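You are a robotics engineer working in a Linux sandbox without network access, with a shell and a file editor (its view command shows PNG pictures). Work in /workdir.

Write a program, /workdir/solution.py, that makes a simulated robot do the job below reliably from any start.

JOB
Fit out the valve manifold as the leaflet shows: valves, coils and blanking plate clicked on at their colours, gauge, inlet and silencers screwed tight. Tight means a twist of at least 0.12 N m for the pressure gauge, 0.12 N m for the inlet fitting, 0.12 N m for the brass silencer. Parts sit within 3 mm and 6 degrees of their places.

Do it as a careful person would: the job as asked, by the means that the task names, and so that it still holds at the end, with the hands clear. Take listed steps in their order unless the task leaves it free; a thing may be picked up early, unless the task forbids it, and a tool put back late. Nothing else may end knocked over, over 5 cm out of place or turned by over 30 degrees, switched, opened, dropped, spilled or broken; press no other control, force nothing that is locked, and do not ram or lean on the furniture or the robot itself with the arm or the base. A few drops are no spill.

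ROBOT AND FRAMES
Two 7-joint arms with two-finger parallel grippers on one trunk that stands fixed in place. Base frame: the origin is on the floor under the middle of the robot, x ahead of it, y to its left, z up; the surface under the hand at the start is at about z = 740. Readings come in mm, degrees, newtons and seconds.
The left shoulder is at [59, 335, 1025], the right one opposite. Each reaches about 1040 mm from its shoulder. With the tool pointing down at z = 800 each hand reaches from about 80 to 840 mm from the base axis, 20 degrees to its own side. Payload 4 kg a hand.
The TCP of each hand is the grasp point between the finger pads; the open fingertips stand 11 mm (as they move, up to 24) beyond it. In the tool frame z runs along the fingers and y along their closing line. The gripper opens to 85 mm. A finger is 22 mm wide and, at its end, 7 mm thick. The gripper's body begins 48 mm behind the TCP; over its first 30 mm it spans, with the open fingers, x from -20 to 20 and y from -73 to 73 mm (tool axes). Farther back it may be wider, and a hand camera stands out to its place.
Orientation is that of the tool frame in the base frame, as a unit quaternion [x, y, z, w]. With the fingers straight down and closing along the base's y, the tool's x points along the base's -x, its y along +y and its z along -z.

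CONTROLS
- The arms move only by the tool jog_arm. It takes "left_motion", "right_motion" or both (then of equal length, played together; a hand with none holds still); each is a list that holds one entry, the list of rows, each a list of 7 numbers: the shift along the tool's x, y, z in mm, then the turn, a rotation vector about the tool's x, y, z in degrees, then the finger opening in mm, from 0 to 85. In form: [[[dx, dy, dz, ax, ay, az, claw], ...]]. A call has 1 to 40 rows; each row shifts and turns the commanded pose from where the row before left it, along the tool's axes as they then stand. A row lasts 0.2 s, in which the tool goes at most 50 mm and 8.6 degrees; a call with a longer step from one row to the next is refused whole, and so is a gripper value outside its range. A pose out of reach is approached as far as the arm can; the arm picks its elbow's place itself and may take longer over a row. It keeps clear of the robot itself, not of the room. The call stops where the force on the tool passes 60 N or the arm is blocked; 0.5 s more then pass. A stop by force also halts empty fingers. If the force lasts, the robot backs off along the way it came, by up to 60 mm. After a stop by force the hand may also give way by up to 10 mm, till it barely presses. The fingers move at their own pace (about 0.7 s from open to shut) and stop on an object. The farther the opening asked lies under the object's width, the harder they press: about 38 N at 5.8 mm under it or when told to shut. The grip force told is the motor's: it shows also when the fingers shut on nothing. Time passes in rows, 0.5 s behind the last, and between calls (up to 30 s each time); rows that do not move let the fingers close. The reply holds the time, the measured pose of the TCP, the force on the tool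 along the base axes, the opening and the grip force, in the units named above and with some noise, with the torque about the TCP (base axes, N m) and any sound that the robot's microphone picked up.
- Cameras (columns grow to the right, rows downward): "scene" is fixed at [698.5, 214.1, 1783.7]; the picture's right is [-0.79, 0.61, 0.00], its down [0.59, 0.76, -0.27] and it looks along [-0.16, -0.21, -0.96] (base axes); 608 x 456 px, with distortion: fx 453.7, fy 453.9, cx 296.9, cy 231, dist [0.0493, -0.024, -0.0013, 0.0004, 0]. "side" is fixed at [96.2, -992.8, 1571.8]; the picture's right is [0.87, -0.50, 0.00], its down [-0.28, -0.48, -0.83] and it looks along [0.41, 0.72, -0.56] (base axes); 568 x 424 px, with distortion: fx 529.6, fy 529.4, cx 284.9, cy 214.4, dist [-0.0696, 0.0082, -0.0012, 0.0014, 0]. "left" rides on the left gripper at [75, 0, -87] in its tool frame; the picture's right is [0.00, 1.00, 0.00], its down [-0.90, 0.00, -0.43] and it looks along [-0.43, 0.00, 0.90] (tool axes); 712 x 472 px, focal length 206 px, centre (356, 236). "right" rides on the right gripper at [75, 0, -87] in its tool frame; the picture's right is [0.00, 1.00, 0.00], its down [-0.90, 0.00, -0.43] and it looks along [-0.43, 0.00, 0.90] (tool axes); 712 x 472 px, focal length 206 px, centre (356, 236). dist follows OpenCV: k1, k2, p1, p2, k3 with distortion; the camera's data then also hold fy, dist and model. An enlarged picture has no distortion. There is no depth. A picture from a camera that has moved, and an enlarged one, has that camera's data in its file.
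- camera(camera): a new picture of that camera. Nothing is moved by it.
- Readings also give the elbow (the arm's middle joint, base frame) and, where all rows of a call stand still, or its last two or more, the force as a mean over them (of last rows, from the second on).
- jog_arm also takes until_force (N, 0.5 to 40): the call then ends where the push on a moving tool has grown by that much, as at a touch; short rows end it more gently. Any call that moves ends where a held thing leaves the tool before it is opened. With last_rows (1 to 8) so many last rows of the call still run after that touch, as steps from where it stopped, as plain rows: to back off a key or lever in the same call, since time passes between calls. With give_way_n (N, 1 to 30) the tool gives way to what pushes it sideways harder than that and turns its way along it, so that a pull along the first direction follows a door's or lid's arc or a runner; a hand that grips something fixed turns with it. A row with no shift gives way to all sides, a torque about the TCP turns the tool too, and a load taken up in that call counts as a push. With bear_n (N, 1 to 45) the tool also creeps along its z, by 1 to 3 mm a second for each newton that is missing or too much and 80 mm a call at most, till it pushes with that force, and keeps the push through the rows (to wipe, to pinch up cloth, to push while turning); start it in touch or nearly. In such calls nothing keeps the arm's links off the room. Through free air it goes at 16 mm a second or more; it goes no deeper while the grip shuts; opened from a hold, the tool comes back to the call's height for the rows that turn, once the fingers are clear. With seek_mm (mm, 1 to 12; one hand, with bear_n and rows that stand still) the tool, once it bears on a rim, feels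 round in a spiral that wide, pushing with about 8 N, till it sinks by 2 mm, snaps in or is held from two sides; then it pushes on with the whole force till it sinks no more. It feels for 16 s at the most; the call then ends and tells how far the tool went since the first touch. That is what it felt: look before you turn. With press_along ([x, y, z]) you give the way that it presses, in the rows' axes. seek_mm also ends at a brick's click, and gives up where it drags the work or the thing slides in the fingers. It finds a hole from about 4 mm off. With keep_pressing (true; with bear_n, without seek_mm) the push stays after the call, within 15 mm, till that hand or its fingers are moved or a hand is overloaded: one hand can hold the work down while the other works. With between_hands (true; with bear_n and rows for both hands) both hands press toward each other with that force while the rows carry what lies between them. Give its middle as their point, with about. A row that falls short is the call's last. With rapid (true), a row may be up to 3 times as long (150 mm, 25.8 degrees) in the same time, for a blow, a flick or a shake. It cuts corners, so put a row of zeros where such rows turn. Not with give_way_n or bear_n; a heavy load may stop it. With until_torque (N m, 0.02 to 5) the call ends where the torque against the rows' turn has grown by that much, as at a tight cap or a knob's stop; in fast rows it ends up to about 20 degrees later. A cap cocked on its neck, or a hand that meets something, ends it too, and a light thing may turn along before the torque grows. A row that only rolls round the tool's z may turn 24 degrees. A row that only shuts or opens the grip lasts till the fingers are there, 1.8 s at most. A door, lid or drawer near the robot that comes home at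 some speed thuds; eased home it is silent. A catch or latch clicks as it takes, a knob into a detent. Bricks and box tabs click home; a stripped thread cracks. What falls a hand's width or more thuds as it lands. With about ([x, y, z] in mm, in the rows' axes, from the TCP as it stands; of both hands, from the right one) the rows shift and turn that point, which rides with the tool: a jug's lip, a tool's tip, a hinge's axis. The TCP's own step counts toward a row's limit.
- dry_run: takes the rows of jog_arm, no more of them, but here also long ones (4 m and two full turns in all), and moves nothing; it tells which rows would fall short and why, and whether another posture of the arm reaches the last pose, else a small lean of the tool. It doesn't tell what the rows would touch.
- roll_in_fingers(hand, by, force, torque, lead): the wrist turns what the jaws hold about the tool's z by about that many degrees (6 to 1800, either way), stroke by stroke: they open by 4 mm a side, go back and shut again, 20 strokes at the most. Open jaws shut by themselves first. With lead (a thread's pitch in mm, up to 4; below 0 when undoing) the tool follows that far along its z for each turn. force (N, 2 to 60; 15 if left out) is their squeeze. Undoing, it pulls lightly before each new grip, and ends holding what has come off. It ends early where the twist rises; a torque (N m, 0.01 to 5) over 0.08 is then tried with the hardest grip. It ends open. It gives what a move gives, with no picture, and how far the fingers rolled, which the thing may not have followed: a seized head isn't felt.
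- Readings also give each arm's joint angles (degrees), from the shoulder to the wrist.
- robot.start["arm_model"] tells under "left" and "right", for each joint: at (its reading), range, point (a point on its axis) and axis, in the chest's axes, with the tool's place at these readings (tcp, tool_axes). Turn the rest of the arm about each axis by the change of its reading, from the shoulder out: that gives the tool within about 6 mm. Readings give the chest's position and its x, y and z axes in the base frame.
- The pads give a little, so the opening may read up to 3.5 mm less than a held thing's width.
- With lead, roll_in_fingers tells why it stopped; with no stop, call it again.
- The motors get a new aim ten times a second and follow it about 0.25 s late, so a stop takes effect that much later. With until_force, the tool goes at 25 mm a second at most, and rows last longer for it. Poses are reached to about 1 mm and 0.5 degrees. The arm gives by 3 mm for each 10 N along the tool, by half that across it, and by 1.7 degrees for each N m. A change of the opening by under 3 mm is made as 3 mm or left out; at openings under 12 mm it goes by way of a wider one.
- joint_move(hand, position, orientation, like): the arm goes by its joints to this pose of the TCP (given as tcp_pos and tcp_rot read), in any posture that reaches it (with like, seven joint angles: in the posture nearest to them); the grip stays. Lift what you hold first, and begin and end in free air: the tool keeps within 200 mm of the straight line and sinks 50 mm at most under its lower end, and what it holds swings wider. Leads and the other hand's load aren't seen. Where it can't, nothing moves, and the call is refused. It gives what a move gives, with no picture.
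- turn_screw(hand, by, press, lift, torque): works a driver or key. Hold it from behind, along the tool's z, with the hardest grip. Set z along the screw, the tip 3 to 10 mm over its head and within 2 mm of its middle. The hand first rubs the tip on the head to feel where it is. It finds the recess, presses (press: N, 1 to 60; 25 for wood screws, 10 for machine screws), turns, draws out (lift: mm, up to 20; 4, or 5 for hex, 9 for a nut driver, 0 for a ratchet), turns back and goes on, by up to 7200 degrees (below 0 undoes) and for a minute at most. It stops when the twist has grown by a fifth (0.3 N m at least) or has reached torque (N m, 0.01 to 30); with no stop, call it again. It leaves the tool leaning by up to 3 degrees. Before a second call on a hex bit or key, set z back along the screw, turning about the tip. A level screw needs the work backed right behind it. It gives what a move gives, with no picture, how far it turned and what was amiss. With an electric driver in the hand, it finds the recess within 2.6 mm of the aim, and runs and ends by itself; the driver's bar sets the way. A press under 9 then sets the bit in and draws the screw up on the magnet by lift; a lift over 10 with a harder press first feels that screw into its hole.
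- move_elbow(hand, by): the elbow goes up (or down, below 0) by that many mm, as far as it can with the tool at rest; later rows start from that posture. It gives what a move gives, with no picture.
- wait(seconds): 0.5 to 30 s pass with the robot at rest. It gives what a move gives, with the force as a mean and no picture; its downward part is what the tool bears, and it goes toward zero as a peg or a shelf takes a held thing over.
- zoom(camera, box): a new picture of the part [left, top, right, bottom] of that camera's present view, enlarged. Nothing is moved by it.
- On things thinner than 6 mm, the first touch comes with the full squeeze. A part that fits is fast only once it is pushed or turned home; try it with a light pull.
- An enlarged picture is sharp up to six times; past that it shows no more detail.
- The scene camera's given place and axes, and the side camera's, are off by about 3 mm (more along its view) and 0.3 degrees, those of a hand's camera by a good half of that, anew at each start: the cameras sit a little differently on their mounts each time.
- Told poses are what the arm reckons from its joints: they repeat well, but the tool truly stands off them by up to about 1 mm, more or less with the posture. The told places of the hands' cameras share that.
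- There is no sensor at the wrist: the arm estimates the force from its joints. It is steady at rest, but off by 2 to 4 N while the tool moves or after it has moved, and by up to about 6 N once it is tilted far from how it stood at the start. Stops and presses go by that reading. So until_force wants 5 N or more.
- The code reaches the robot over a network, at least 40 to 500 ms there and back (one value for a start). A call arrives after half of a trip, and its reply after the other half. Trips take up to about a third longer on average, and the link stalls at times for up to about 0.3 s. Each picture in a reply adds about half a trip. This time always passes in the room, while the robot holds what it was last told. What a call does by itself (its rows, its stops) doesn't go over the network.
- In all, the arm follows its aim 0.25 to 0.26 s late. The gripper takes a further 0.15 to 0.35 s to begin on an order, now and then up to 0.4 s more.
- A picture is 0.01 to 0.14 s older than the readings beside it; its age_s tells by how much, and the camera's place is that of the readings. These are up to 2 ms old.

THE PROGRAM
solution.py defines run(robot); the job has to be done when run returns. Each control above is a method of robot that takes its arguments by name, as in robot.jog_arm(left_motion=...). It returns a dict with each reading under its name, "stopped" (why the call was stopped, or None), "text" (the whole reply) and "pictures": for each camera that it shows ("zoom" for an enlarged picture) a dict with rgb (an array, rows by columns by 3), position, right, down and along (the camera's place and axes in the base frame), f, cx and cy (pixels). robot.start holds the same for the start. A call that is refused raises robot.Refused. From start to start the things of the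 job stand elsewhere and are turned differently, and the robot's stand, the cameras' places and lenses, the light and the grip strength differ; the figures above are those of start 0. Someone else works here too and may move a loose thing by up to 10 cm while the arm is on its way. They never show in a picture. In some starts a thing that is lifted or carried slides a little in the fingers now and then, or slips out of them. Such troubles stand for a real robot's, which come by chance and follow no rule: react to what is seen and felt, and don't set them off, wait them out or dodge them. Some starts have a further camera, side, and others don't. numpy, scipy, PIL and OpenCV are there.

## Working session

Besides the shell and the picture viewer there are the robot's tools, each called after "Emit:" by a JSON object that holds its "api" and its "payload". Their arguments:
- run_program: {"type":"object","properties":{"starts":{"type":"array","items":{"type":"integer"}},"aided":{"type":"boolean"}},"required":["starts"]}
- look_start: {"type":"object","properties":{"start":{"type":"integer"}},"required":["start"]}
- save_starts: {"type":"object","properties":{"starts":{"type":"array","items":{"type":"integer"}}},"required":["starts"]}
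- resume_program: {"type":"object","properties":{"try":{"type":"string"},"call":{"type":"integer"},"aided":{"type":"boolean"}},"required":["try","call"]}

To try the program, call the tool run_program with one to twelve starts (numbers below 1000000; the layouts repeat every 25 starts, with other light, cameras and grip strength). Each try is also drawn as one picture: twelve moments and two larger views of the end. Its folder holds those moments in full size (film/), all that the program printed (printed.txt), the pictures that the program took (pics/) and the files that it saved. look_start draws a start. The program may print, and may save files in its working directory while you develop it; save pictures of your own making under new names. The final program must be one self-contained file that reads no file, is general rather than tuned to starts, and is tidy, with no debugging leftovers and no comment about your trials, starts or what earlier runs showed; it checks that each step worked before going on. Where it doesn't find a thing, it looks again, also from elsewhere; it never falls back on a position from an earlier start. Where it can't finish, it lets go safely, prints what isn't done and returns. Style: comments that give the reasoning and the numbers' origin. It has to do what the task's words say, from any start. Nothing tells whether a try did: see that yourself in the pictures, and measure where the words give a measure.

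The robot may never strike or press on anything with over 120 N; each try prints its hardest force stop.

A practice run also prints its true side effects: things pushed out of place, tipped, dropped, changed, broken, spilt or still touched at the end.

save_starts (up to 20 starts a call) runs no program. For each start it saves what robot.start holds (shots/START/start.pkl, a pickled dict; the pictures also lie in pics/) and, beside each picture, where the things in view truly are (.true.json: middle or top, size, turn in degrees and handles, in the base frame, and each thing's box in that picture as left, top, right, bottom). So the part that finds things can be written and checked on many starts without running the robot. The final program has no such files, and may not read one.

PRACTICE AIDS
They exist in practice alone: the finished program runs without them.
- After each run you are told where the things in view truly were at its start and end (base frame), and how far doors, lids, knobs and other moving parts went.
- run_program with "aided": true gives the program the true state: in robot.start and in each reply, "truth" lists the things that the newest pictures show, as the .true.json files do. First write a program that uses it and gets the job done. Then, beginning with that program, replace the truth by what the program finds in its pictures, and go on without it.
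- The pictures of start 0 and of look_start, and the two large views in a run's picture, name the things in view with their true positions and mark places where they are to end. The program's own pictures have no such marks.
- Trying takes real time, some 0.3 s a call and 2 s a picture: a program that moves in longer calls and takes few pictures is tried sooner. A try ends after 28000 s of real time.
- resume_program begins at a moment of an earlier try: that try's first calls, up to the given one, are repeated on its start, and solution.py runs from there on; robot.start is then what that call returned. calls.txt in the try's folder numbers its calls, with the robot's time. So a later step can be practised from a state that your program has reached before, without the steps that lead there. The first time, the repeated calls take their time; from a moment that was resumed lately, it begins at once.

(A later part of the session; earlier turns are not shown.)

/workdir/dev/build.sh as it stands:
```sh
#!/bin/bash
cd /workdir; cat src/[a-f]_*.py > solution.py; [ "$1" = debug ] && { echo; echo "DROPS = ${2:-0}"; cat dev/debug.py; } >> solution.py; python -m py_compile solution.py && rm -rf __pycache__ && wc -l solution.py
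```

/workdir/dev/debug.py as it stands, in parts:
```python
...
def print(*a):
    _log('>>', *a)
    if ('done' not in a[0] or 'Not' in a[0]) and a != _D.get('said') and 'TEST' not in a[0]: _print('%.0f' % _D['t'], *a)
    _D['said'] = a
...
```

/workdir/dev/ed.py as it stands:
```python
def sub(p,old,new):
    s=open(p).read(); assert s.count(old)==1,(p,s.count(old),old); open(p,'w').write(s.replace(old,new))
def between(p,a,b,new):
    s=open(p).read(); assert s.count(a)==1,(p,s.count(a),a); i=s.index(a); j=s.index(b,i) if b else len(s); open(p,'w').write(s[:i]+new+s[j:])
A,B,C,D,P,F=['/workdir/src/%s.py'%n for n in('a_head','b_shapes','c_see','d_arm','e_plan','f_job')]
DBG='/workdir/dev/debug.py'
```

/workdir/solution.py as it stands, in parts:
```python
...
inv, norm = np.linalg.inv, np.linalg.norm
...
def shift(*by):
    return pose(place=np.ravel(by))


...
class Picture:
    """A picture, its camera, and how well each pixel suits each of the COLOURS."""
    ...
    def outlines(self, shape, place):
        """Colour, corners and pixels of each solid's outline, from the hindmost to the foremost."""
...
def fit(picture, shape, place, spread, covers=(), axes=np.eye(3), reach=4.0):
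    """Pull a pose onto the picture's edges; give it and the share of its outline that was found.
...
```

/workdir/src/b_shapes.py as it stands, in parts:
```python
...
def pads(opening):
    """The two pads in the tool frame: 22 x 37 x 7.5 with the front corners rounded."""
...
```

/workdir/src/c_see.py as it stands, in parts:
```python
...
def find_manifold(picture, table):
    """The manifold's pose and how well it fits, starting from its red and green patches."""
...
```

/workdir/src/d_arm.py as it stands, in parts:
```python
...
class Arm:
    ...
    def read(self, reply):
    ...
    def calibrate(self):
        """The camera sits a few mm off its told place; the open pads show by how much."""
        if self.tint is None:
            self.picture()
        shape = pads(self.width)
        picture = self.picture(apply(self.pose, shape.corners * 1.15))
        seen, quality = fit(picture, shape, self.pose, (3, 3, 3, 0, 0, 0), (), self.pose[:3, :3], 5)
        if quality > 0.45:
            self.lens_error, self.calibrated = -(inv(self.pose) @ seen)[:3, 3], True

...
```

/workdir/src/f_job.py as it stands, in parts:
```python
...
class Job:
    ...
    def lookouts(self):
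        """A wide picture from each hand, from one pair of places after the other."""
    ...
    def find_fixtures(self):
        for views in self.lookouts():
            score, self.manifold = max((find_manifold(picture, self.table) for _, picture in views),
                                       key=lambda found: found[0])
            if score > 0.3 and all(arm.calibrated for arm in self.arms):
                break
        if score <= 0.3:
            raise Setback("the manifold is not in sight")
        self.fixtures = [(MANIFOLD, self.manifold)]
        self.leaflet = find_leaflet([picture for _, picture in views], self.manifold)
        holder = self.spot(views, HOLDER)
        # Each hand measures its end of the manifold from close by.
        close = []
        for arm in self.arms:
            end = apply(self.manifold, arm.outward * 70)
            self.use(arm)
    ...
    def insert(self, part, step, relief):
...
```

```bash
cd /workdir; python - <<'EOF'
import sys; sys.path.insert(0,'dev')
from ed import *
sub(D, """        if quality > 0.45:
""", """        # A clean view gives about 0.5, as the fingers hide the pads' rear outline.
        if quality > 0.33:
""")
sub(F, """        for views in self.lookouts():
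            score, self.manifold = max((find_manifold(picture, self.table) for _, picture in views),
                                       key=lambda found: found[0])
            if score > 0.3 and all(arm.calibrated for arm in self.arms):
                break
        if score <= 0.3:
""", """        sightings = []
        for views in self.lookouts():
            sightings += [(*find_manifold(picture, self.table), views) for _, picture in views]
            score, self.manifold, views = max(sightings, key=lambda sighting: sighting[0])
            if score > 0.3 and all(arm.calibrated for arm in self.arms):
                break
        if score <= 0.3:
""")
EOF
cat dev/debug.py; grep -n "TRUE\|manifold\|table" runs/036_start68/printed.txt | head -30
```

```text
# ===== development add-on (not part of the final program)
import time as _time, traceback as _tb, pickle as _pk
np.set_printoptions(precision=1, suppress=True, linewidth=220)
_D = dict(t=0.0, n=0, truth=[], calls=0, depth=0, pics=[], last=None)
_LOG = open('log.txt', 'w')
def _log(*a):
    _LOG.write('%6.1f #%-4d' % (_D['t'], _D['calls']) + '  ' * _D['depth'] + ' '.join(str(x) for x in a) + '\n'); _LOG.flush()
_print = print
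def print(*a):
    _log('>>', *a)
    if ('done' not in a[0] or 'Not' in a[0]) and a != _D.get('said') and 'TEST' not in a[0]: _print('%.0f' % _D['t'], *a)
    _D['said'] = a
def _P(T):
    return '%s z%s x%s' % (T[:3, 3], (T[:3, 2] * 100).round().astype(int), (T[:3, 0] * 100).round().astype(int))
class _Proxy:
    def __init__(s, r): s._r = r; s.start = r.start; s.Refused = r.Refused; _D['t'] = r.start['t']
    def __getattr__(s, name):
        f = getattr(s._r, name)
        def g(**k):
            rep = f(**k); _D['calls'] += 1
            _D['t'] = rep.get('t', _D['t'])
            if rep.get('truth') is not None: _D['truth'] = rep['truth']
            if name == 'dry_run':
                short = [v for kk, v in rep.items() if 'short' in kk]
                if 'row' in str(short): _log('dry', str(rep['text'])[:300].replace('\n', ' | '))
            elif name == 'zoom': pass
            else:
                side = k.get('hand') or ('left' if 'left_motion' in k else 'right')
                if name == 'wait': side = 'left'
                rows = k.get(side + '_motion', [[]])[0]
                _log('.', name[:4], side[0], len(rows), {a: b for a, b in k.items() if 'motion' not in a and a != 'hand'} or '', np.array(rep[side + '_tcp_pos']), 'F', np.array(rep[side + '_contact_force']), 'w', rep[side + '_width'],
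                     *(['STOP', rep['stopped']] if rep.get('stopped') else []), *(['HEARD', rep['heard']] if rep.get('heard') else []),
                     *(['rolled', rep.get('fingers rolled'), rep.get('strokes')] if name.startswith('roll') else []),
                     )
            return rep
        return g
def _overlay(pic, bodies, name):
    im = pic.rgb.copy()
    for sh, pl in bodies:
        if pl is None: continue
        try: P, N, i, o = edge_points(pic, sh, pl, np.zeros(pic.rgb.shape[:2], np.uint8))
        except Exception: continue
        for p in pic.project(P): cv2.circle(im, tuple(np.rint(p * 8).astype(int).tolist()), 7, (255, 0, 255), -1, cv2.LINE_AA, 3)
    fn = 'o%03d_%s.jpg' % (_D['n'], name.replace(' ', '_')); _D['n'] += 1
    cv2.imwrite(fn, im[..., ::-1]); return fn
def _err(shape, name, place):
    if place is None: return 'NONE'
    m = apply(place, shape.middle); tr = _D['truth']
    if isinstance(tr, dict): tr = tr.get('things', [])
    c = [t for t in tr if t['name'].split()[-1] == name.split()[-1] and ('silencer' in name or t['name'] == name)]
    if not c: return ''
    t = min(c, key=lambda t: norm(np.array(t['centre']) - m))
    return 'ERR %s truth tilt %s yaw %s' % (m - t['centre'], t.get('tilt'), t.get('yaw'))
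_pic = Arm.picture
def _picture(self, *a, **k):
    p = _pic(self, *a, **k); _D['last'] = p
    _D['pics'].append(dict(n=_D['n'], call=_D['calls'], side=self.side, eye=p.eye, focal=p.focal, centre=p.centre, tint=p.tint, tool=self.pose, width=self.width, truth=_D['truth'],
                           png=cv2.imencode('.png', p.rgb)[1]))
    return p
Arm.picture = _picture
def _wrap(cls, name, after=None):
    f = getattr(cls, name, None)
    if f is None: return
    def g(self, *a, **k):
        _log(name, *[x.name if isinstance(x, Part) else x.side if isinstance(x, Arm) else '' for x in a]); _D['depth'] += 1
        try:
            r = f(self, *a, **k)
            if after: after(self, r, *a, **k)
            return r
        except Setback as e:
            if name in ('look_in_hand',) and _D['last'] is not None: _log(_overlay(_D['last'], [(a[0].shape, a[1].arm.pose @ a[1].held)], 'FAIL_' + name))
            raise
        finally: _D['depth'] -= 1
    setattr(cls, name, g)
def _a_rec(self, r, arm, shape, near, part=None, expected=None, **k):
    nm = part.name if part else 'holder'; r = r.place
    _log('->', 'near', near, _P(r) if r is not None else None, _err(shape, nm, r), _D.get('qs'), _overlay(_D['last'], [(shape, r)], nm))
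def _a_hand(self, r, part, step, *a, **k):
    pl = step.arm.pose @ step.held
    _log('->', _P(pl), 'held', _P(step.held), _err(part.shape, part.name, pl), _D.get('qs'), _overlay(_D['last'], [(part.shape, pl), (MANIFOLD, self.manifold)], 'hand_' + part.name))
def _a_step(self, s, *a, **k):
    if s is None: return _log('-> no step')
    _log('->', s.arm.side, 'w', s.width, s.slack, 'final' if s.final else 'stage', 'tool', _P(s.tool), 'to', _P(s.target @ inv(s.held)))
def _a_fix(self, r, *a, **k):
    _log('-> manifold', _P(self.manifold), turn_of(self.manifold), [(_P(p)) for _, p in self.fixtures[1:]], [a.lens_error for a in self.arms],
         self.leaflet)
_wrap(Job, 'on_stem', lambda self, r, arms, part: part.base and _log('->', r is not None and _P(r), _err(part.shape, part.name, r), _D.get('fq'))); _wrap(Job, 'recognise', _a_rec); _wrap(Job, 'look_in_hand', _a_hand); _wrap(Planner, 'first_step', _a_step); _wrap(Job, 'find_fixtures', _a_fix)
for _n in 'survey carry pick put_down insert let_go fasten screw click advance shove make_room'.split(): _wrap(Job, _n)
for _n in 'press feel_down'.split(): _wrap(Arm, _n)
def _a_travel(self, r, *a, **k):
    _log('posture', self.side[0], 'elbow off %.0f' % norm(self.elbow - self.posture(self.pose)[0]), 'dy %.0f' % ((self.elbow - self.posture(self.pose)[0]) @ self.outward), 'roll err %.0f' % (self.joints[6] * self.outward[1] - self.wrist_angles(self.pose)[1]), self.joints.round().astype(int))
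_wrap(Arm, 'travel', _a_travel)
_locate = locate
def _nm(sh):
    for n, s in (('brass silencer', SILENCER), ('inlet fitting', INLET), ('pressure gauge', GAUGE), ('blanking plate', PLATE), ('manifold', MANIFOLD), ('holder', HOLDER)):
        if s is sh: return n
    return sh.key + (' valve' if sh.height == 58 else ' coil')
def locate(picture, shape, near, relief, levels, covers, last=None):
    r = _locate(picture, shape, near, relief, levels, covers, last); known = relief.bodies
    _D['pics'][-1]['locate'] = dict(name=_nm(shape), near=near, levels=levels, known=[(_nm(s), p) for s, p in known], covers=[(_nm(s), p) for s, p in covers[1:]], last=last, found=tuple(r))
    _D['qs'] = 'q%.2f/%.2f' % (r.quality, r.score)
    return r
_held = fit_held
def fit_held(picture, shape, tool, held, covers):
    r = _held(picture, shape, tool, held, covers)
    _D['pics'][-1]['held'] = dict(name=_nm(shape), held=held, found=tuple(r)); _D['qs'] = 'q%.2f/%.2f' % (r.quality, r.score)
    return r
def _fakes():
    _cl = Job.click; _sc = Job.screw
    def _click(self, part, arm, tool):
        part.n = getattr(part, 'n', 0) + 1
        _cl(self, part, arm, tool)
        if part.n <= 2 and part.name in ('yellow valve', 'blanking plate', 'red coil'): part.clicked = False; raise Setback('FAKE no click')
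    def _screw(self, part, arm, tool):
        part.n = getattr(part, 'n', 0) + 1
        if part.n <= 2 and part.name in ('front silencer', 'pressure gauge', 'inlet fitting'): raise Setback('FAKE not tight')
        _sc(self, part, arm, tool)
    Job.click = _click; Job.screw = _screw
def _drops():
    _ins = Job.insert; _rng = np.random.default_rng(DROPS)
    def _insert(self, part, step, relief):
        if getattr(part, 'dropped', False): return _ins(self, part, step, relief)
        part.dropped = True
        self.fly(part, step)
        _rng = np.random.default_rng(int(abs(step.tool[0, 3]) * 10) + DROPS)
        d = np.r_[_rng.uniform(-55, 40), _rng.uniform(-45, 45) + (40 if 'silencer' in part.name else 0), 0]
        step.arm.nudge(d, pace=20); step.arm.grip(step.width + 20)
        raise Setback('TEST DROP at %s' % (step.arm.pose @ step.held)[:3, 3])
    Job.insert = _insert
_fit = fit
def fit(picture, shape, place, *a, **k):
    r = _fit(picture, shape, place, *a, **k); _D['fq'] = 'q%.2f' % r[1]
    if shape is MANIFOLD or (shape.height == 58 and a and a[0][5] < 0.5): _log('fit base q%.2f' % r[1], (r[0] - place)[:3, 3])
    return r
FAKE_X = 501.0
_run = run
def run(robot):
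    t0 = _time.process_time()
    if DROPS == -2:
        _sc = Job.screw
        def _screw(self, part, arm, tool):
            global ENOUGH
            part.n = getattr(part, 'n', 0) + 1
            ENOUGH = 9 if part.n <= 2 else 0.19
            _sc(self, part, arm, tool)
        Job.screw = _screw
        _po = parts_in_order
        globals()['parts_in_order'] = lambda: _po()
        _ad = Job.advance
        def _advance(self, part):
            if 'valve' in part.name: raise KeyboardInterrupt
            _ad(self, part)
        Job.advance = _advance
    if DROPS == -1:
        _sv = Job.survey
        def _survey(self):
            _sv(self)
            if not hasattr(self, 'once'):
                self.once = 1
                for p in self.parts:
                    if self.seated(p): p.fast = True; p.place = pose(p.place[:3, :3], self.seat(p)[:3, 3]); _print('fast', p.name)
        Job.survey = _survey
    if DROPS > 0: (_fakes if abs(robot.start['left_tcp_pos'][0] - FAKE_X) < 0.3 else _drops)()
    try: _run(_Proxy(robot))
    except (Exception, KeyboardInterrupt): _log(_tb.format_exc()); _print(_tb.format_exc()[-300:])
    _print('t %.0f calls %d pics %d cpu %.0f' % (_D['t'], _D['calls'], len(_D['pics']), _time.process_time() - t0))
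    _pk.dump(_D['pics'], open('pics.pkl', 'wb'))
```

```bash
cd /workdir; python - <<'EOF'
s=open('dev/debug.py').read()
s=s.replace("    if DROPS == -1:\n","""    if DROPS == -3:
        _sv3 = Job.survey
        def _survey3(self):
            _sv3(self)
            raise KeyboardInterrupt
        Job.survey = _survey3
    if DROPS == -1:
""")
open('dev/debug.py','w').write(s)
EOF
dev/build.sh debug -3; head -60 runs/036_start68/log.txt | cut -c1-220
```

```text
1860 solution.py
   0.0 #0   find_fixtures
   0.0 #0     travel  
   2.9 #2       . jog_ l 6  [ 590.3  260.5 1119.7] F [-0.5 -0.2  0.3] w 85.2
   2.9 #2       posture l elbow off 23 dy 19 roll err -3 [-10  37 -43  48  25 102 148]
   2.9 #2     travel  
   4.7 #4       . jog_ r 6  [ 589.9 -259.6 1119.6] F [-1.7  0.5 -0.3] w 85.2
   4.7 #4       posture r elbow off 52 dy 41 roll err 8 [-13  40 -57  48  34 104 144]
   4.7 #10    fit base q0.08 [-3.8  4.9 11.7]
   4.7 #10    fit base q0.09 [-0.1  1.7  3.7]
   4.7 #10    fit base q0.10 [ 3.2 -2.5 -1.9]
   4.7 #10    fit base q0.10 [ 2.1 -1.4 -2.7]
   4.7 #10    fit base q0.09 [ 0.9 -1.6 -3.7]
   4.7 #10    fit base q0.09 [ 0.6 -0.4 -1. ]
   4.7 #10    fit base q0.79 [ 0.1 -1.9  0.3]
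   4.7 #10    fit base q0.79 [-0. -0.  0.]
   4.7 #10    travel  
   9.4 #12      . jog_ l 6  [ 469.1  149.  1120.1] F [ 0.1 -1.3  0.3] w 85.2
   9.4 #12      posture l elbow off 21 dy 16 roll err -3 [ -6  26 -50  69  20  94 146]
   9.4 #12    travel  
  11.2 #14      . jog_ r 6  [ 469.5 -150.6 1120.4] F [-0.3  0.2 -0.7] w 85.2
  11.2 #14      posture r elbow off 57 dy 39 roll err 9 [-11  30 -64  69  27  97 140]
  11.2 #17    fit base q0.67 [-2.9  5.5  8.3]
  11.2 #17    fit base q0.67 [-0.   0.1  0.1]
  11.2 #17    fit base q0.11 [  3.3  -4.3 -10.2]
  11.2 #17    fit base q0.12 [ 0.3 -0.3 -0.7]
  11.2 #17    fit base q0.73 [-0.2 -0.7  0.4]
  11.2 #17    fit base q0.73 [ 0. -0. -0.]
  11.2 #17    travel  
  15.3 #19      . jog_ l 10  [ 619.9  431.6 1119.5] F [-0.8 -0.9 -0.8] w 85.2
  15.3 #19      posture l elbow off 13 dy 12 roll err -1 [-22  42 -36  36  24 106 152]
  15.3 #19    travel  
  18.1 #21      . jog_ r 10  [ 620.2 -429.7 1119.2] F [-0.9  0.6 -0.6] w 85.2
  18.1 #21      posture r elbow off 37 dy 33 roll err 5 [-24  45 -50  36  35 108 148]
  18.1 #24    fit base q0.77 [ 0.1 -2.8  1.4]
  18.1 #24    fit base q0.77 [-0. -0.  0.]
  18.1 #24    fit base q0.07 [ 1.8  1.3 -3.7]
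  18.1 #24    fit base q0.08 [-0.2  1.2  1. ]
  18.1 #24    travel  
  22.8 #26      . jog_ l 10  [ 680.   129.9 1118.8] F [-0.8 -0.5 -0.5] w 85.2
  22.8 #26      posture l elbow off 22 dy 18 roll err -3 [ 10  44 -37  36  33  93 151]
  22.8 #26    travel  
  25.4 #28      . jog_ r 10  [ 679.7 -129.1 1121.3] F [0.1 1.5 1.1] w 85.2
  25.4 #28      posture r elbow off 45 dy 33 roll err 6 [  6  46 -50  36  44  95 147]
  25.4 #31    fit base q0.08 [ 0.1 -2.8 -8.8]
  25.4 #31    fit base q0.08 [ 0.  -0.3 -0.6]
  25.4 #31    fit base q0.11 [-1.6  3.  -2.6]
  25.4 #31    fit base q0.11 [-0.1 -0.   0.1]
  25.4 #31    fit base q0.80 [-2.4  3.   0.5]
  25.4 #31    fit base q0.80 [-0. -0.  0.]
  25.4 #31    travel  
  30.7 #33      . jog_ l 12  [ 449.6  428.6 1118.2] F [-0.4 -1.   0.9] w 85.2
  31.8 #34      . jog_ l 3  [ 451.   429.9 1120.2] F [-1.5 -1.   0.3] w 85.2
  31.8 #34      posture l elbow off 55 dy -53 roll err 11 [-43  16 -39  78  10  90 153]
  31.8 #34    travel  
  34.9 #36      . jog_ r 12  [ 449.  -429.9 1119.8] F [-0.1  1.8 -0.7] w 85.2
  34.9 #36      posture r elbow off 9 dy -9 roll err -3 [-55  21 -61  78  18  91 145]
  34.9 #39    fit base q0.77 [-0.9 -3.4  2.4]
  34.9 #39    fit base q0.77 [-0. -0.  0.]
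  34.9 #39    recognise left   
  34.9 #40      -> near [543.5 176.7 748.2] [542.7 178.3 742.1] z[  0   0 100] x[100   0   0]  q0.72/1.64 o000_holder.jpg
```

Emit:
{"api": "run_program", "payload": {"starts": [68], "aided": true}}

```text
start 68: the program ran to its end; ended at 138 s after 40 calls; force stops 0; side effects: none; picture: runs/037_start68/film.png
truly, at the start (base frame, mm): inlet fitting middle [493.0, 308.0, 751.0], turned -168.0 degrees; pressure gauge middle [603.0, 340.0, 759.0], turned -92.0 degrees; brass silencer middle [410.0, 136.0, 750.0], turned -33.0 degrees; brass silencer middle [449.0, 199.0, 750.0], turned -103.0 degrees; red valve middle [687.0, -62.0, 769.0], turned -73.0 degrees; yellow valve middle [648.0, -218.0, 751.0], turned 163.0 degrees; green valve middle [655.0, 62.0, 751.0], turned 165.0 degrees; blanking plate middle [689.0, -137.0, 748.0], turned -91.0 degrees; red coil middle [497.0, -368.0, 753.0], turned 153.0 degrees; yellow coil middle [412.0, -345.0, 753.0], turned -57.0 degrees; green coil middle [395.0, -463.0, 753.0], turned 88.0 degrees; rod end middle [497.0, 465.0, 748.0], turned -90.0 degrees; rod end middle [567.0, 465.0, 748.0], turned -90.0 degrees; leaflet middle [843.0, -128.0, 873.0], turned -91.0 degrees; rod end middle [637.0, 465.0, 748.0], turned -90.0 degrees
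truly, at the end (base frame, mm): inlet fitting middle [493.0, 308.0, 751.0], turned -168.0 degrees; pressure gauge middle [603.0, 340.0, 759.0], turned -92.0 degrees; brass silencer middle [410.0, 136.0, 750.0], turned -33.0 degrees; brass silencer middle [449.0, 199.0, 750.0], turned -103.0 degrees; red valve middle [687.0, -62.0, 769.0], turned -73.0 degrees; yellow valve middle [648.0, -218.0, 751.0], turned 163.0 degrees; green valve middle [655.0, 62.0, 751.0], turned 165.0 degrees; blanking plate middle [689.0, -137.0, 748.0], turned -91.0 degrees; red coil middle [497.0, -368.0, 753.0], turned 153.0 degrees; yellow coil middle [412.0, -345.0, 753.0], turned -57.0 degrees; green coil middle [395.0, -463.0, 753.0], turned 88.0 degrees; leaflet middle [843.0, -128.0, 873.0], turned -91.0 degrees; rod end middle [567.0, 465.0, 748.0], turned -90.0 degrees; rod end middle [637.0, 465.0, 748.0], turned -90.0 degrees; rod end middle [497.0, 465.0, 748.0], turned -90.0 degrees
 line 1665, in work
    self.advance(part)
    ~~~~~~~~~~~~^^^^^^
  File "solution.py", line 1754, in g
    r = f(self, *a, **k)
  File "solution.py", line 1636, in advance
    self.survey()
    ~~~~~~~~~~~^^
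  File "solution.py", line 1845, in _survey3
    raise KeyboardInterrupt
KeyboardInterrupt

t 37 calls 40 pics 22 cpu 123
```

```bash
cd /workdir; cut -c1-260 runs/037_start68/log.txt | head -90; grep -n "fit base\|-> manifold" runs/036_start68/log.txt | sed -n 30,42p | cut -c1-250
```

```text
   0.0 #0   find_fixtures
   0.0 #0     travel  
   3.0 #2       . jog_ l 6  [ 590.4  260.3 1120.1] F [-0.1 -0.4  0.2] w 85.2
   3.0 #2       posture l elbow off 24 dy 20 roll err -3 [ -9  38 -43  47  25 102 149]
   3.0 #2     travel  
   4.8 #4       . jog_ r 6  [ 590.1 -259.7 1120.2] F [-2.   1.3 -0.6] w 85.2
   4.8 #4       posture r elbow off 52 dy 42 roll err 8 [-13  41 -57  48  34 104 144]
   4.8 #10    fit base q0.10 [ 1.7 -0.3  0.2]
   4.8 #10    fit base q0.10 [ 0.2 -0.6 -0.4]
   4.8 #10    fit base q0.10 [ 1.4 -3.6 -3.3]
   4.8 #10    fit base q0.09 [ 0.6 -0.9 -1.5]
   4.8 #10    fit base q0.10 [-1.4 -1.6  5.6]
   4.8 #10    fit base q0.09 [-0.5 -0.2  1.2]
   4.8 #10    fit base q0.80 [ 0.  -0.5  0.1]
   4.8 #10    fit base q0.80 [-0.  0.  0.]
   4.8 #10    fit base q0.11 [ 0.4 -0.6  2.8]
   4.8 #10    fit base q0.12 [ 1.4  0.3 -1.5]
   4.8 #10    recognise left   
   4.8 #11      -> near [541.  181.4 748.2] [540.1 181.  740.4] z[  0   0 100] x[-100    0    0]  q0.63/1.58 o000_holder.jpg
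   4.8 #11    travel  
  16.2 #13      . jog_ r 14  [ 398.4 -479.3 1060.9] F [-0.4  0.8 -0.1] w 85.2
  16.2 #13      posture r elbow off 69 dy -66 roll err -14 [-60  13 -44  93   9  78 101]
  16.2 #13    travel  
  19.4 #15      . jog_ l 12  [538.3 -51.5 900.1] F [-0.4  0.5  0.4] w 85.2
  19.4 #15      posture l elbow off 67 dy 42 roll err -10 [ 21  54 -43  59  35  78 143]
  19.4 #16    fit base q0.66 [-3.5  4.7  6.1]
  19.4 #16    travel  
  25.0 #18      . jog_ l 23  [ 397.5  480.9 1058.6] F [-0.1 -1.9  0.9] w 85.2
  26.1 #19      . jog_ l 3  [ 400.2  479.3 1060. ] F [-0.7  0.4 -0.4] w 85.2
  26.1 #19      posture l elbow off 100 dy -96 roll err 19 [-40  10 -20  94   4  77 107]
  26.1 #19    travel  
  29.7 #21      . jog_ r 14  [ 537.2 -189.2  899.7] F [-0.5  0.8  0.5] w 85.2
  29.7 #21      posture r elbow off 89 dy 69 roll err 14 [-14  46 -56  88  40  68 130]
  29.7 #22    fit base q0.74 [ 0.5 -0.1  0.2]
  29.7 #22    -> manifold [ 565.2 -118.   743.3] z[  0   0 100] x[100   0   0] [-0.  -0.  -0.2] ['[540.1 181.  743.3] z[  0   0 100] x[-100    0    0]'] [array([1.9, 0.4, 0.1]), array([-2. ,  0.2,  5. ])] (np.float64(178.0), np.float64(-236.0), np.float64(304.
  29.7 #22  advance rear silencer
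  29.7 #22    survey
  29.7 #22      travel  
  33.5 #24        . jog_ l 14  [ 591.4  260.2 1122.3] F [-0.7 -0.9 -0.3] w 85.2
  33.5 #24        posture l elbow off 18 dy 16 roll err -2 [ -8  37 -40  47  23 102 150]
  33.5 #24      travel  
  35.7 #26        . jog_ r 8  [ 590.3 -261.9 1124. ] F [-1.   1.2 -0.4] w 85.2
  36.9 #27        . jog_ r 3  [ 590.5 -259.4 1122.7] F [-1.7  0.7 -0.4] w 85.2
  36.9 #27        posture r elbow off 49 dy 39 roll err 7 [-12  40 -55  46  34 105 144]
  36.9 #29      on_stem  red valve
  36.9 #29      recognise left   red valve
  36.9 #30        -> near [679.2 -62.3 772.3] [680.1 -62.3 743.2] z[  0   0 100] x[96 29  0] ERR [-6.9 -0.3  3.2] truth tilt 0 yaw -73.0 q0.73/1.56 o001_red_valve.jpg
  36.9 #30      on_stem  yellow valve
  36.9 #30      recognise right   yellow valve
  36.9 #31        -> near [ 646.7 -219.6  754.3] [ 676.1 -220.6  754. ] z[-100    7    0] x[  7 100   0] ERR [-0.8 -0.6  3. ] truth tilt 90 yaw 163.0 q0.66/1.53 o002_yellow_valve.jpg
  36.9 #31      on_stem  green valve
  36.9 #31      recognise right   green valve
  36.9 #32        -> near [653.1  58.5 754.3] [635.5  82.  754. ] z[ 63 -77   0] x[-77 -63   0] ERR [-1.1 -2.4  3. ] truth tilt 90 yaw 165.0 q0.65/1.52 o003_green_valve.jpg
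  36.9 #32      on_stem  rear silencer
  36.9 #32      recognise left   rear silencer
  36.9 #33        -> near [402.5 138.  753.7] [384.9 149.4 756.6] z[ 83 -54 -14] x[55 84  0] ERR [-7.3  1.7  3.6] truth tilt 98 yaw -33.0 q0.76/1.60 o004_rear_silencer.jpg
  36.9 #33      on_stem  front silencer
  36.9 #33      recognise left   front silencer
  36.9 #34        -> near [442.7 201.4 753.7] [447.3 222.  756.6] z[-22 -96 -14] x[ 97 -23   0] ERR [-6.6  2.2  3.6] truth tilt 98 yaw -103.0 q0.83/1.67 o005_front_silencer.jpg
  36.9 #34      on_stem  red coil
  36.9 #34        -> False NONE q0.83
  36.9 #34      recognise right   red coil
  36.9 #35        -> near [ 497.  -367.8  756.3] [ 497.3 -367.4  743.2] z[  0   0 100] x[100   6   0] ERR [0.3 0.6 3.2] truth tilt 0 yaw 153.0 q0.81/1.63 o006_red_coil.jpg
  36.9 #35      on_stem  yellow coil
  36.9 #35        -> False NONE q0.80
  36.9 #35      recognise right   yellow coil
  36.9 #36        -> near [ 413.  -345.2  756.3] [ 413.  -345.3  743.2] z[  0   0 100] x[100  -5   0] ERR [ 1.  -0.3  3.2] truth tilt 0 yaw -57.0 q0.77/1.55 o007_yellow_coil.jpg
  36.9 #36      on_stem  green coil
  36.9 #36        -> False NONE q0.78
  36.9 #36      recognise right   green coil
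  36.9 #37        -> near [ 396.1 -462.2  756.3] [ 396.1 -462.3  743.1] z[  0   0 100] x[100  -5   0] ERR [1.1 0.7 3.1] truth tilt 0 yaw 88.0 q0.78/1.58 o008_green_coil.jpg
  36.9 #37      on_stem  blanking plate
  36.9 #37      recognise left   blanking plate
  36.9 #38        -> near [ 681.7 -136.6  751.3] [ 681.8 -137.3  743.4] z[  0   0 100] x[100  -1   0] ERR [-7.2 -0.3  3.4] truth tilt 0 yaw -91.0 q0.91/1.86 o009_blanking_plate.jpg
  36.9 #38      on_stem  pressure gauge
  36.9 #38      recognise left   pressure gauge
  36.9 #39        -> near [598.7 342.8 762.8] [597.8 342.8 743.6] z[  0   0 100] x[100   1   0] ERR [-5.2  2.8  4.1] truth tilt 0 yaw -92.0 q0.73/1.58 o010_pressure_gauge.jpg
  36.9 #39      on_stem  inlet fitting
  36.9 #39      recognise left   inlet fitting
  36.9 #40        -> near [486.7 310.4 754.3] [502.7 314.7 754.3] z[-98 -21   0] x[ 21 -98   0] ERR [-6.5  3.3  3.3] truth tilt 90 yaw -168.0 q0.61/1.40 o011_inlet_fitting.jpg
  36.9 #40  Traceback (most recent call last):
  File "solution.py", line 1857, in run
    try: _run(_Proxy(robot))
         ~~~~^^^^^^^^^^^^^^^
  File "solution.py", line 1676, in run
    job.work()
    ~~~~~~~~^^
  File "solution.py", line 1665, in work
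    self.advance(part)
    ~~~~~~~~~~~~^^^^^^
2510:5620.1 #1372      fit base q0.73 [-0.8  1.8  2.5]
2575:5769.6 #1411      fit base q0.71 [-0.4 -4.3  3.4]
2635:5908.2 #1444      fit base q0.86 [ 2.2 -2.6 -2.1]
2715:5997.9 #1497      fit base q0.88 [ 2.1 -2.7 -3.1]
2821:6107.7 #1559      fit base q0.85 [ 2.2 -2.8 -2.9]
2914:6195.6 #1610      fit base q0.83 [ 1.4 -3.5 -1.4]
2994:6257.8 #1651      fit base q0.65 [ 1.6 -3.2 -1.9]
3057:6310.2 #1688      fit base q0.65 [ 2.4 -1.7 -1.5]
3122:6361.9 #1727      fit base q0.64 [ 1.9 -1.6 -1.1]
```

```bash
cd /workdir; ls runs/037_start68/ runs/037_start68/pics | head -70; cat runs/037_start68/pics/000_left.json; echo; cat runs/037_start68/pics/000_right.json; sed -n '/    def picture/,/    def calibrate/p' src/d_arm.py; sed -n '/^class Picture/,/^def /p' src/c_see.py; cat dev/t40.py
```

```text
runs/037_start68/:
calls.txt
film
film.png
log.txt
o000_holder.jpg
o001_red_valve.jpg
o002_yellow_valve.jpg
o003_green_valve.jpg
o004_rear_silencer.jpg
o005_front_silencer.jpg
o006_red_coil.jpg
o007_yellow_coil.jpg
o008_green_coil.jpg
o009_blanking_plate.jpg
o010_pressure_gauge.jpg
o011_inlet_fitting.jpg
pics
pics.pkl
printed.txt
solution.py

runs/037_start68/pics:
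000_left.json
000_left.png
000_right.json
000_right.png
000_scene.json
000_scene.png
000_side.json
000_side.png
005_zoom.json
005_zoom.png
006_zoom.json
006_zoom.png
008_zoom.json
008_zoom.png
009_zoom.json
009_zoom.png
010_zoom.json
010_zoom.png
011_zoom.json
011_zoom.png
012_zoom.json
012_zoom.png
019_zoom.json
019_zoom.png
026_zoom.json
026_zoom.png
034_zoom.json
034_zoom.png
035_zoom.json
035_zoom.png
036_zoom.json
036_zoom.png
038_zoom.json
038_zoom.png
040_zoom.json
040_zoom.png
042_zoom.json
042_zoom.png
043_zoom.json
043_zoom.png
045_zoom.json
045_zoom.png
046_zoom.json
046_zoom.png
047_zoom.json
047_zoom.png
049_zoom.json
{"position": [438.4, 174.6, 1131.5], "right": [0.0004, 1.0, 0.0004], "down": [0.9031, -0.0006, 0.4294], "along": [0.4294, 0.0002, -0.9031], "f": 206.4, "cx": 356.0, "cy": 236.0, "age_s": 0.026}
{"position": [413.3, -240.5, 1136.0], "right": [0.001, 1.0, -0.0009], "down": [0.9018, -0.0005, 0.4321], "along": [0.432, -0.0012, -0.9018], "f": 206.4, "cx": 356.0, "cy": 236.0, "age_s": 0.028}    def picture(self, points=None):
        """An enlarged picture of those points, or else a wide one."""
        box = WIDE
        if points is not None:
            local = apply(inv(self.pose @ LENS), points)
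            pixels = np.clip(FRAME / 2 + FOCAL * local[:, :2] / np.maximum(local[:, 2:], 1), 0, FRAME)
            # Pictures are sharp up to six times.
            size = FRAME * np.clip((np.ptp(pixels, axis=0) / FRAME).max(), 1 / 6, 1)
            corner = np.clip((pixels.min(0) + pixels.max(0) - size) / 2, 0, FRAME - size)
            box = np.rint([*corner, *(corner + size)]).astype(int).tolist()
        shot = self.robot.zoom(camera=self.side, box=list(box))["pictures"]["zoom"]
        rgb = np.ascontiguousarray(shot["rgb"], np.uint8)
        if self.tint is None:       # the first picture is a wide one, and mostly table
            self.tint = np.median(rgb.reshape(-1, 3), axis=0)
        eye = pose(np.c_[shot["right"], shot["down"], shot["along"]],
                   shot["position"] + self.pose[:3, :3] @ self.lens_error)
        return Picture(rgb, eye, shot["f"], np.array((shot["cx"], shot["cy"])) - 0.5, self.tint)

    def calibrate(self):
class Picture:
    """A picture, its camera, and how well each pixel suits each of the COLOURS."""

    def __init__(self, rgb, eye, focal, centre, tint):
        self.rgb, self.eye, self.focal, self.centre, self.tint = rgb, eye, focal, centre, tint
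        self.smooth = cv2.GaussianBlur(rgb.astype(np.float32), (0, 0), 0.8)
        # The offset keeps the grain of black things from reading as colour.
        logs = np.log((self.smooth + 20) / (tint + 20)).astype(np.float32)
        bright = logs.max(2)
        # The table or the manifold always fills the brighter part of a picture.
        self.features = np.dstack([logs[..., 0] - logs[..., 1], logs[..., 2] - logs[..., 1],
                                   bright - np.percentile(bright[::4, ::4], 75)])
        misfit = [np.square((self.features - np.float32(mean)) / np.float32(spread)).sum(2)
                  for mean, spread in COLOURS.values()]
        self.suits = 1 / (1 + np.square(np.array(misfit) / 6))
        self.suits[INDEX["brass"]] = self.suits[[INDEX["brass"], INDEX["shaded brass"]]].max(0)

    def shrunk(self, by):
        size = np.maximum(np.rint(np.array(self.rgb.shape[1::-1]) * by), 1).astype(int)
        rgb = cv2.resize(self.rgb, size, interpolation=cv2.INTER_AREA)
        return Picture(rgb, self.eye, self.focal * by, (self.centre + 0.5) * by - 0.5, self.tint)

    def project(self, points):
        local = (points - self.eye[:3, 3]) @ self.eye[:3, :3]
        return self.centre + self.focal * local[..., :2] / np.maximum(local[..., 2:], 1.0)

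    def on_level(self, pixels, height):
        slopes = (np.asarray(pixels, float) - self.centre) / self.focal
        rays = slopes @ self.eye[:3, :2].T + self.eye[:3, 2]
        return self.eye[:3, 3] + rays * (height - self.eye[2, 3]) / np.minimum(rays[..., 2:], -0.05)

    def scale(self, point):
        """Pixels to the mm at that point."""
        return self.focal / max((point - self.eye[:3, 3]) @ self.eye[:3, 2], 1.0)

    def shows(self, points, margin=0):
        pixels = self.project(points)
        return ((pixels >= margin) & (pixels <= np.array(self.rgb.shape[1::-1]) - 1 - margin)).all(-1)

    def outlines(self, shape, place):
        """Colour, corners and pixels of each solid's outline, from the hindmost to the foremost."""
        level = apply(inv(place), self.eye[:3, 3])[2]
        found = []
        for colour, corners in shape.solids:
            low, high = corners[:, 2].min(), corners[:, 2].max()
            points = apply(place, corners)
            pixels = self.project(points)
            hull = cv2.convexHull(pixels.astype(np.float32), returnPoints=False)[:, 0]
            depth = max(low - level, level - high, 0), abs(level - (low + high) / 2)
            found.append((depth, colour, points[hull], pixels[hull]))
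        return [entry[1:] for entry in sorted(found, key=lambda entry: entry[0], reverse=True)]

    def paint(self, bodies):
        """The colour that each pixel would have if only these (shape, pose) pairs were there."""
        canvas = np.zeros(self.rgb.shape[:2], np.uint8)
        for shape, place in bodies:
            for colour, _, pixels in self.outlines(shape, place):
                fill(canvas, pixels, colour)
        return canvas


def fill(canvas, polygon, value):
import sys, glob, pickle, cv2, numpy as np, os
sys.path.insert(0,'/workdir')
cv2.setNumThreads(1)
import solution as S
from multiprocessing import Pool
np.set_printoptions(precision=1, suppress=True, linewidth=200)
def cal(p, colour):
    rgb=cv2.imdecode(p['png'],1)
    pic=S.Picture(rgb,p['eye'],p['focal'],p['centre'],p['tint'])
    shape=S.pads(p['width']); shape.solids=[(S.INDEX[colour],c) for _,c in shape.solids]
    seen,q=S.fit(pic,shape,p['tool'],(3,3,3,0,0,0),(),p['tool'][:3,:3],5)
    return q,-(S.inv(p['tool'])@seen)[:3,3]
def one(f):
    P=pickle.load(open(f,'rb'))[:24]; out=[]
    for p in P:
        if abs(p['focal']-483)<12 and p['tool'][2,3]>1100:
            out.append('%s %s '%(f.split('/')[1],p['side'][0])+' | '.join('%.2f %s'%cal(p,c) for c in ('black','gloss')))
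    return out
fs=[f for f in sorted(glob.glob('runs/02[35]_*/pics.pkl')+glob.glob('runs/03[46]_*/pics.pkl')) if '036_start68' not in f]+['dev/p68.pkl']
with Pool(os.cpu_count()) as pool:
    for o in pool.map(one,fs): print('\n'.join(o))
```

```bash
cd /workdir; cat > dev/t41.py <<'EOF'
import sys, pickle, cv2, numpy as np
sys.path.insert(0,'/workdir')
import solution as S
np.set_printoptions(precision=1, suppress=True, linewidth=200)
P=pickle.load(open('runs/037_start68/pics.pkl','rb'))
for i,p in enumerate(P): print(i,p['side'],p['call'],round(p['focal']),p['tool'][:3,3])
def ov(p, shape, place):
    rgb=cv2.imdecode(p['png'],1)
    pic=S.Picture(rgb,p['eye'],p['focal'],p['centre'],p['tint'])
    im=rgb.copy()
    for c,pts,px in pic.outlines(shape,place):
        cv2.polylines(im,[np.rint(px*8).astype(np.int32)],True,(255,0,255),1,cv2.LINE_AA,3)
    return im
ims=[]
for i in (1,3):
    p=P[i]; rgb=cv2.imdecode(p['png'],1)
    pic=S.Picture(rgb,p['eye'],p['focal'],p['centre'],p['tint'])
    shape=S.pads(p['width'])
    seen,q=S.fit(pic,shape,p['tool'],(3,3,3,0,0,0),(),p['tool'][:3,:3],5)
    print(q,-(S.inv(p['tool'])@seen)[:3,3])
    ims.append(ov(p,shape,seen))
M=S.shift(566.5,-119,740)
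ims+= [ov(P[7],S.MANIFOLD,M), ov(P[8],S.MANIFOLD,M)]
cv2.imwrite('v/c68.png',np.vstack([np.hstack(ims[:2]),np.hstack(ims[2:])])[...,::-1])
EOF
python dev/t41.py; sed -n '/^def pads/,/^$/p' src/b_shapes.py; grep -n "LENS\b" src/*.py | head
```

```text
0 left 5 350 [ 590.4  260.3 1120.1]
1 left 6 483 [ 590.4  260.3 1120.1]
2 right 7 350 [ 590.1 -259.7 1120.2]
3 right 8 483 [ 590.1 -259.7 1120.2]
4 left 9 350 [ 590.4  260.3 1120.1]
5 right 10 350 [ 590.1 -259.7 1120.2]
6 left 11 1025 [ 590.4  260.3 1120.1]
7 left 16 609 [538.3 -51.5 900.1]
8 right 22 598 [ 537.2 -189.2  899.7]
9 left 28 350 [ 591.4  260.2 1122.3]
10 right 29 350 [ 590.5 -259.4 1122.7]
11 left 30 1233 [ 591.4  260.2 1122.3]
12 right 31 1235 [ 590.5 -259.4 1122.7]
13 right 32 1233 [ 590.5 -259.4 1122.7]
14 left 33 1233 [ 591.4  260.2 1122.3]
15 left 34 1235 [ 591.4  260.2 1122.3]
16 right 35 1235 [ 590.5 -259.4 1122.7]
17 right 36 1235 [ 590.5 -259.4 1122.7]
18 right 37 1233 [ 590.5 -259.4 1122.7]
19 left 38 1235 [ 591.4  260.2 1122.3]
20 left 39 1245 [ 591.4  260.2 1122.3]
21 left 40 1233 [ 591.4  260.2 1122.3]
0.4387555742505248 [1.9 0.4 0.1]
0.5078293902554766 [-2.   0.2  5. ]
def pads(opening):
    """The two pads in the tool frame: 22 x 37 x 7.5 with the front corners rounded."""
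    rounding = 5.0
    face = [(side * (11 - rounding + rounding * np.cos(a)), rounding * (np.sin(a) - 1))
            for side in (1, -1) for a in np.radians(range(0, 91, 15))] + [(11, -37), (-11, -37)]
    return Shape("black", [
        (INDEX["black"], np.array([(x, side * (opening / 2 + y), tip(opening) + z)
                                   for x, z in face for y in (0, 7.5)])) for side in (1, -1)])

src/d_arm.py:7:LENS = pose(np.c_[Y, (-0.903, 0, -0.43), (-0.43, 0, 0.903)], (75, 0, -87))
src/d_arm.py:222:            local = apply(inv(self.pose @ LENS), points)
```

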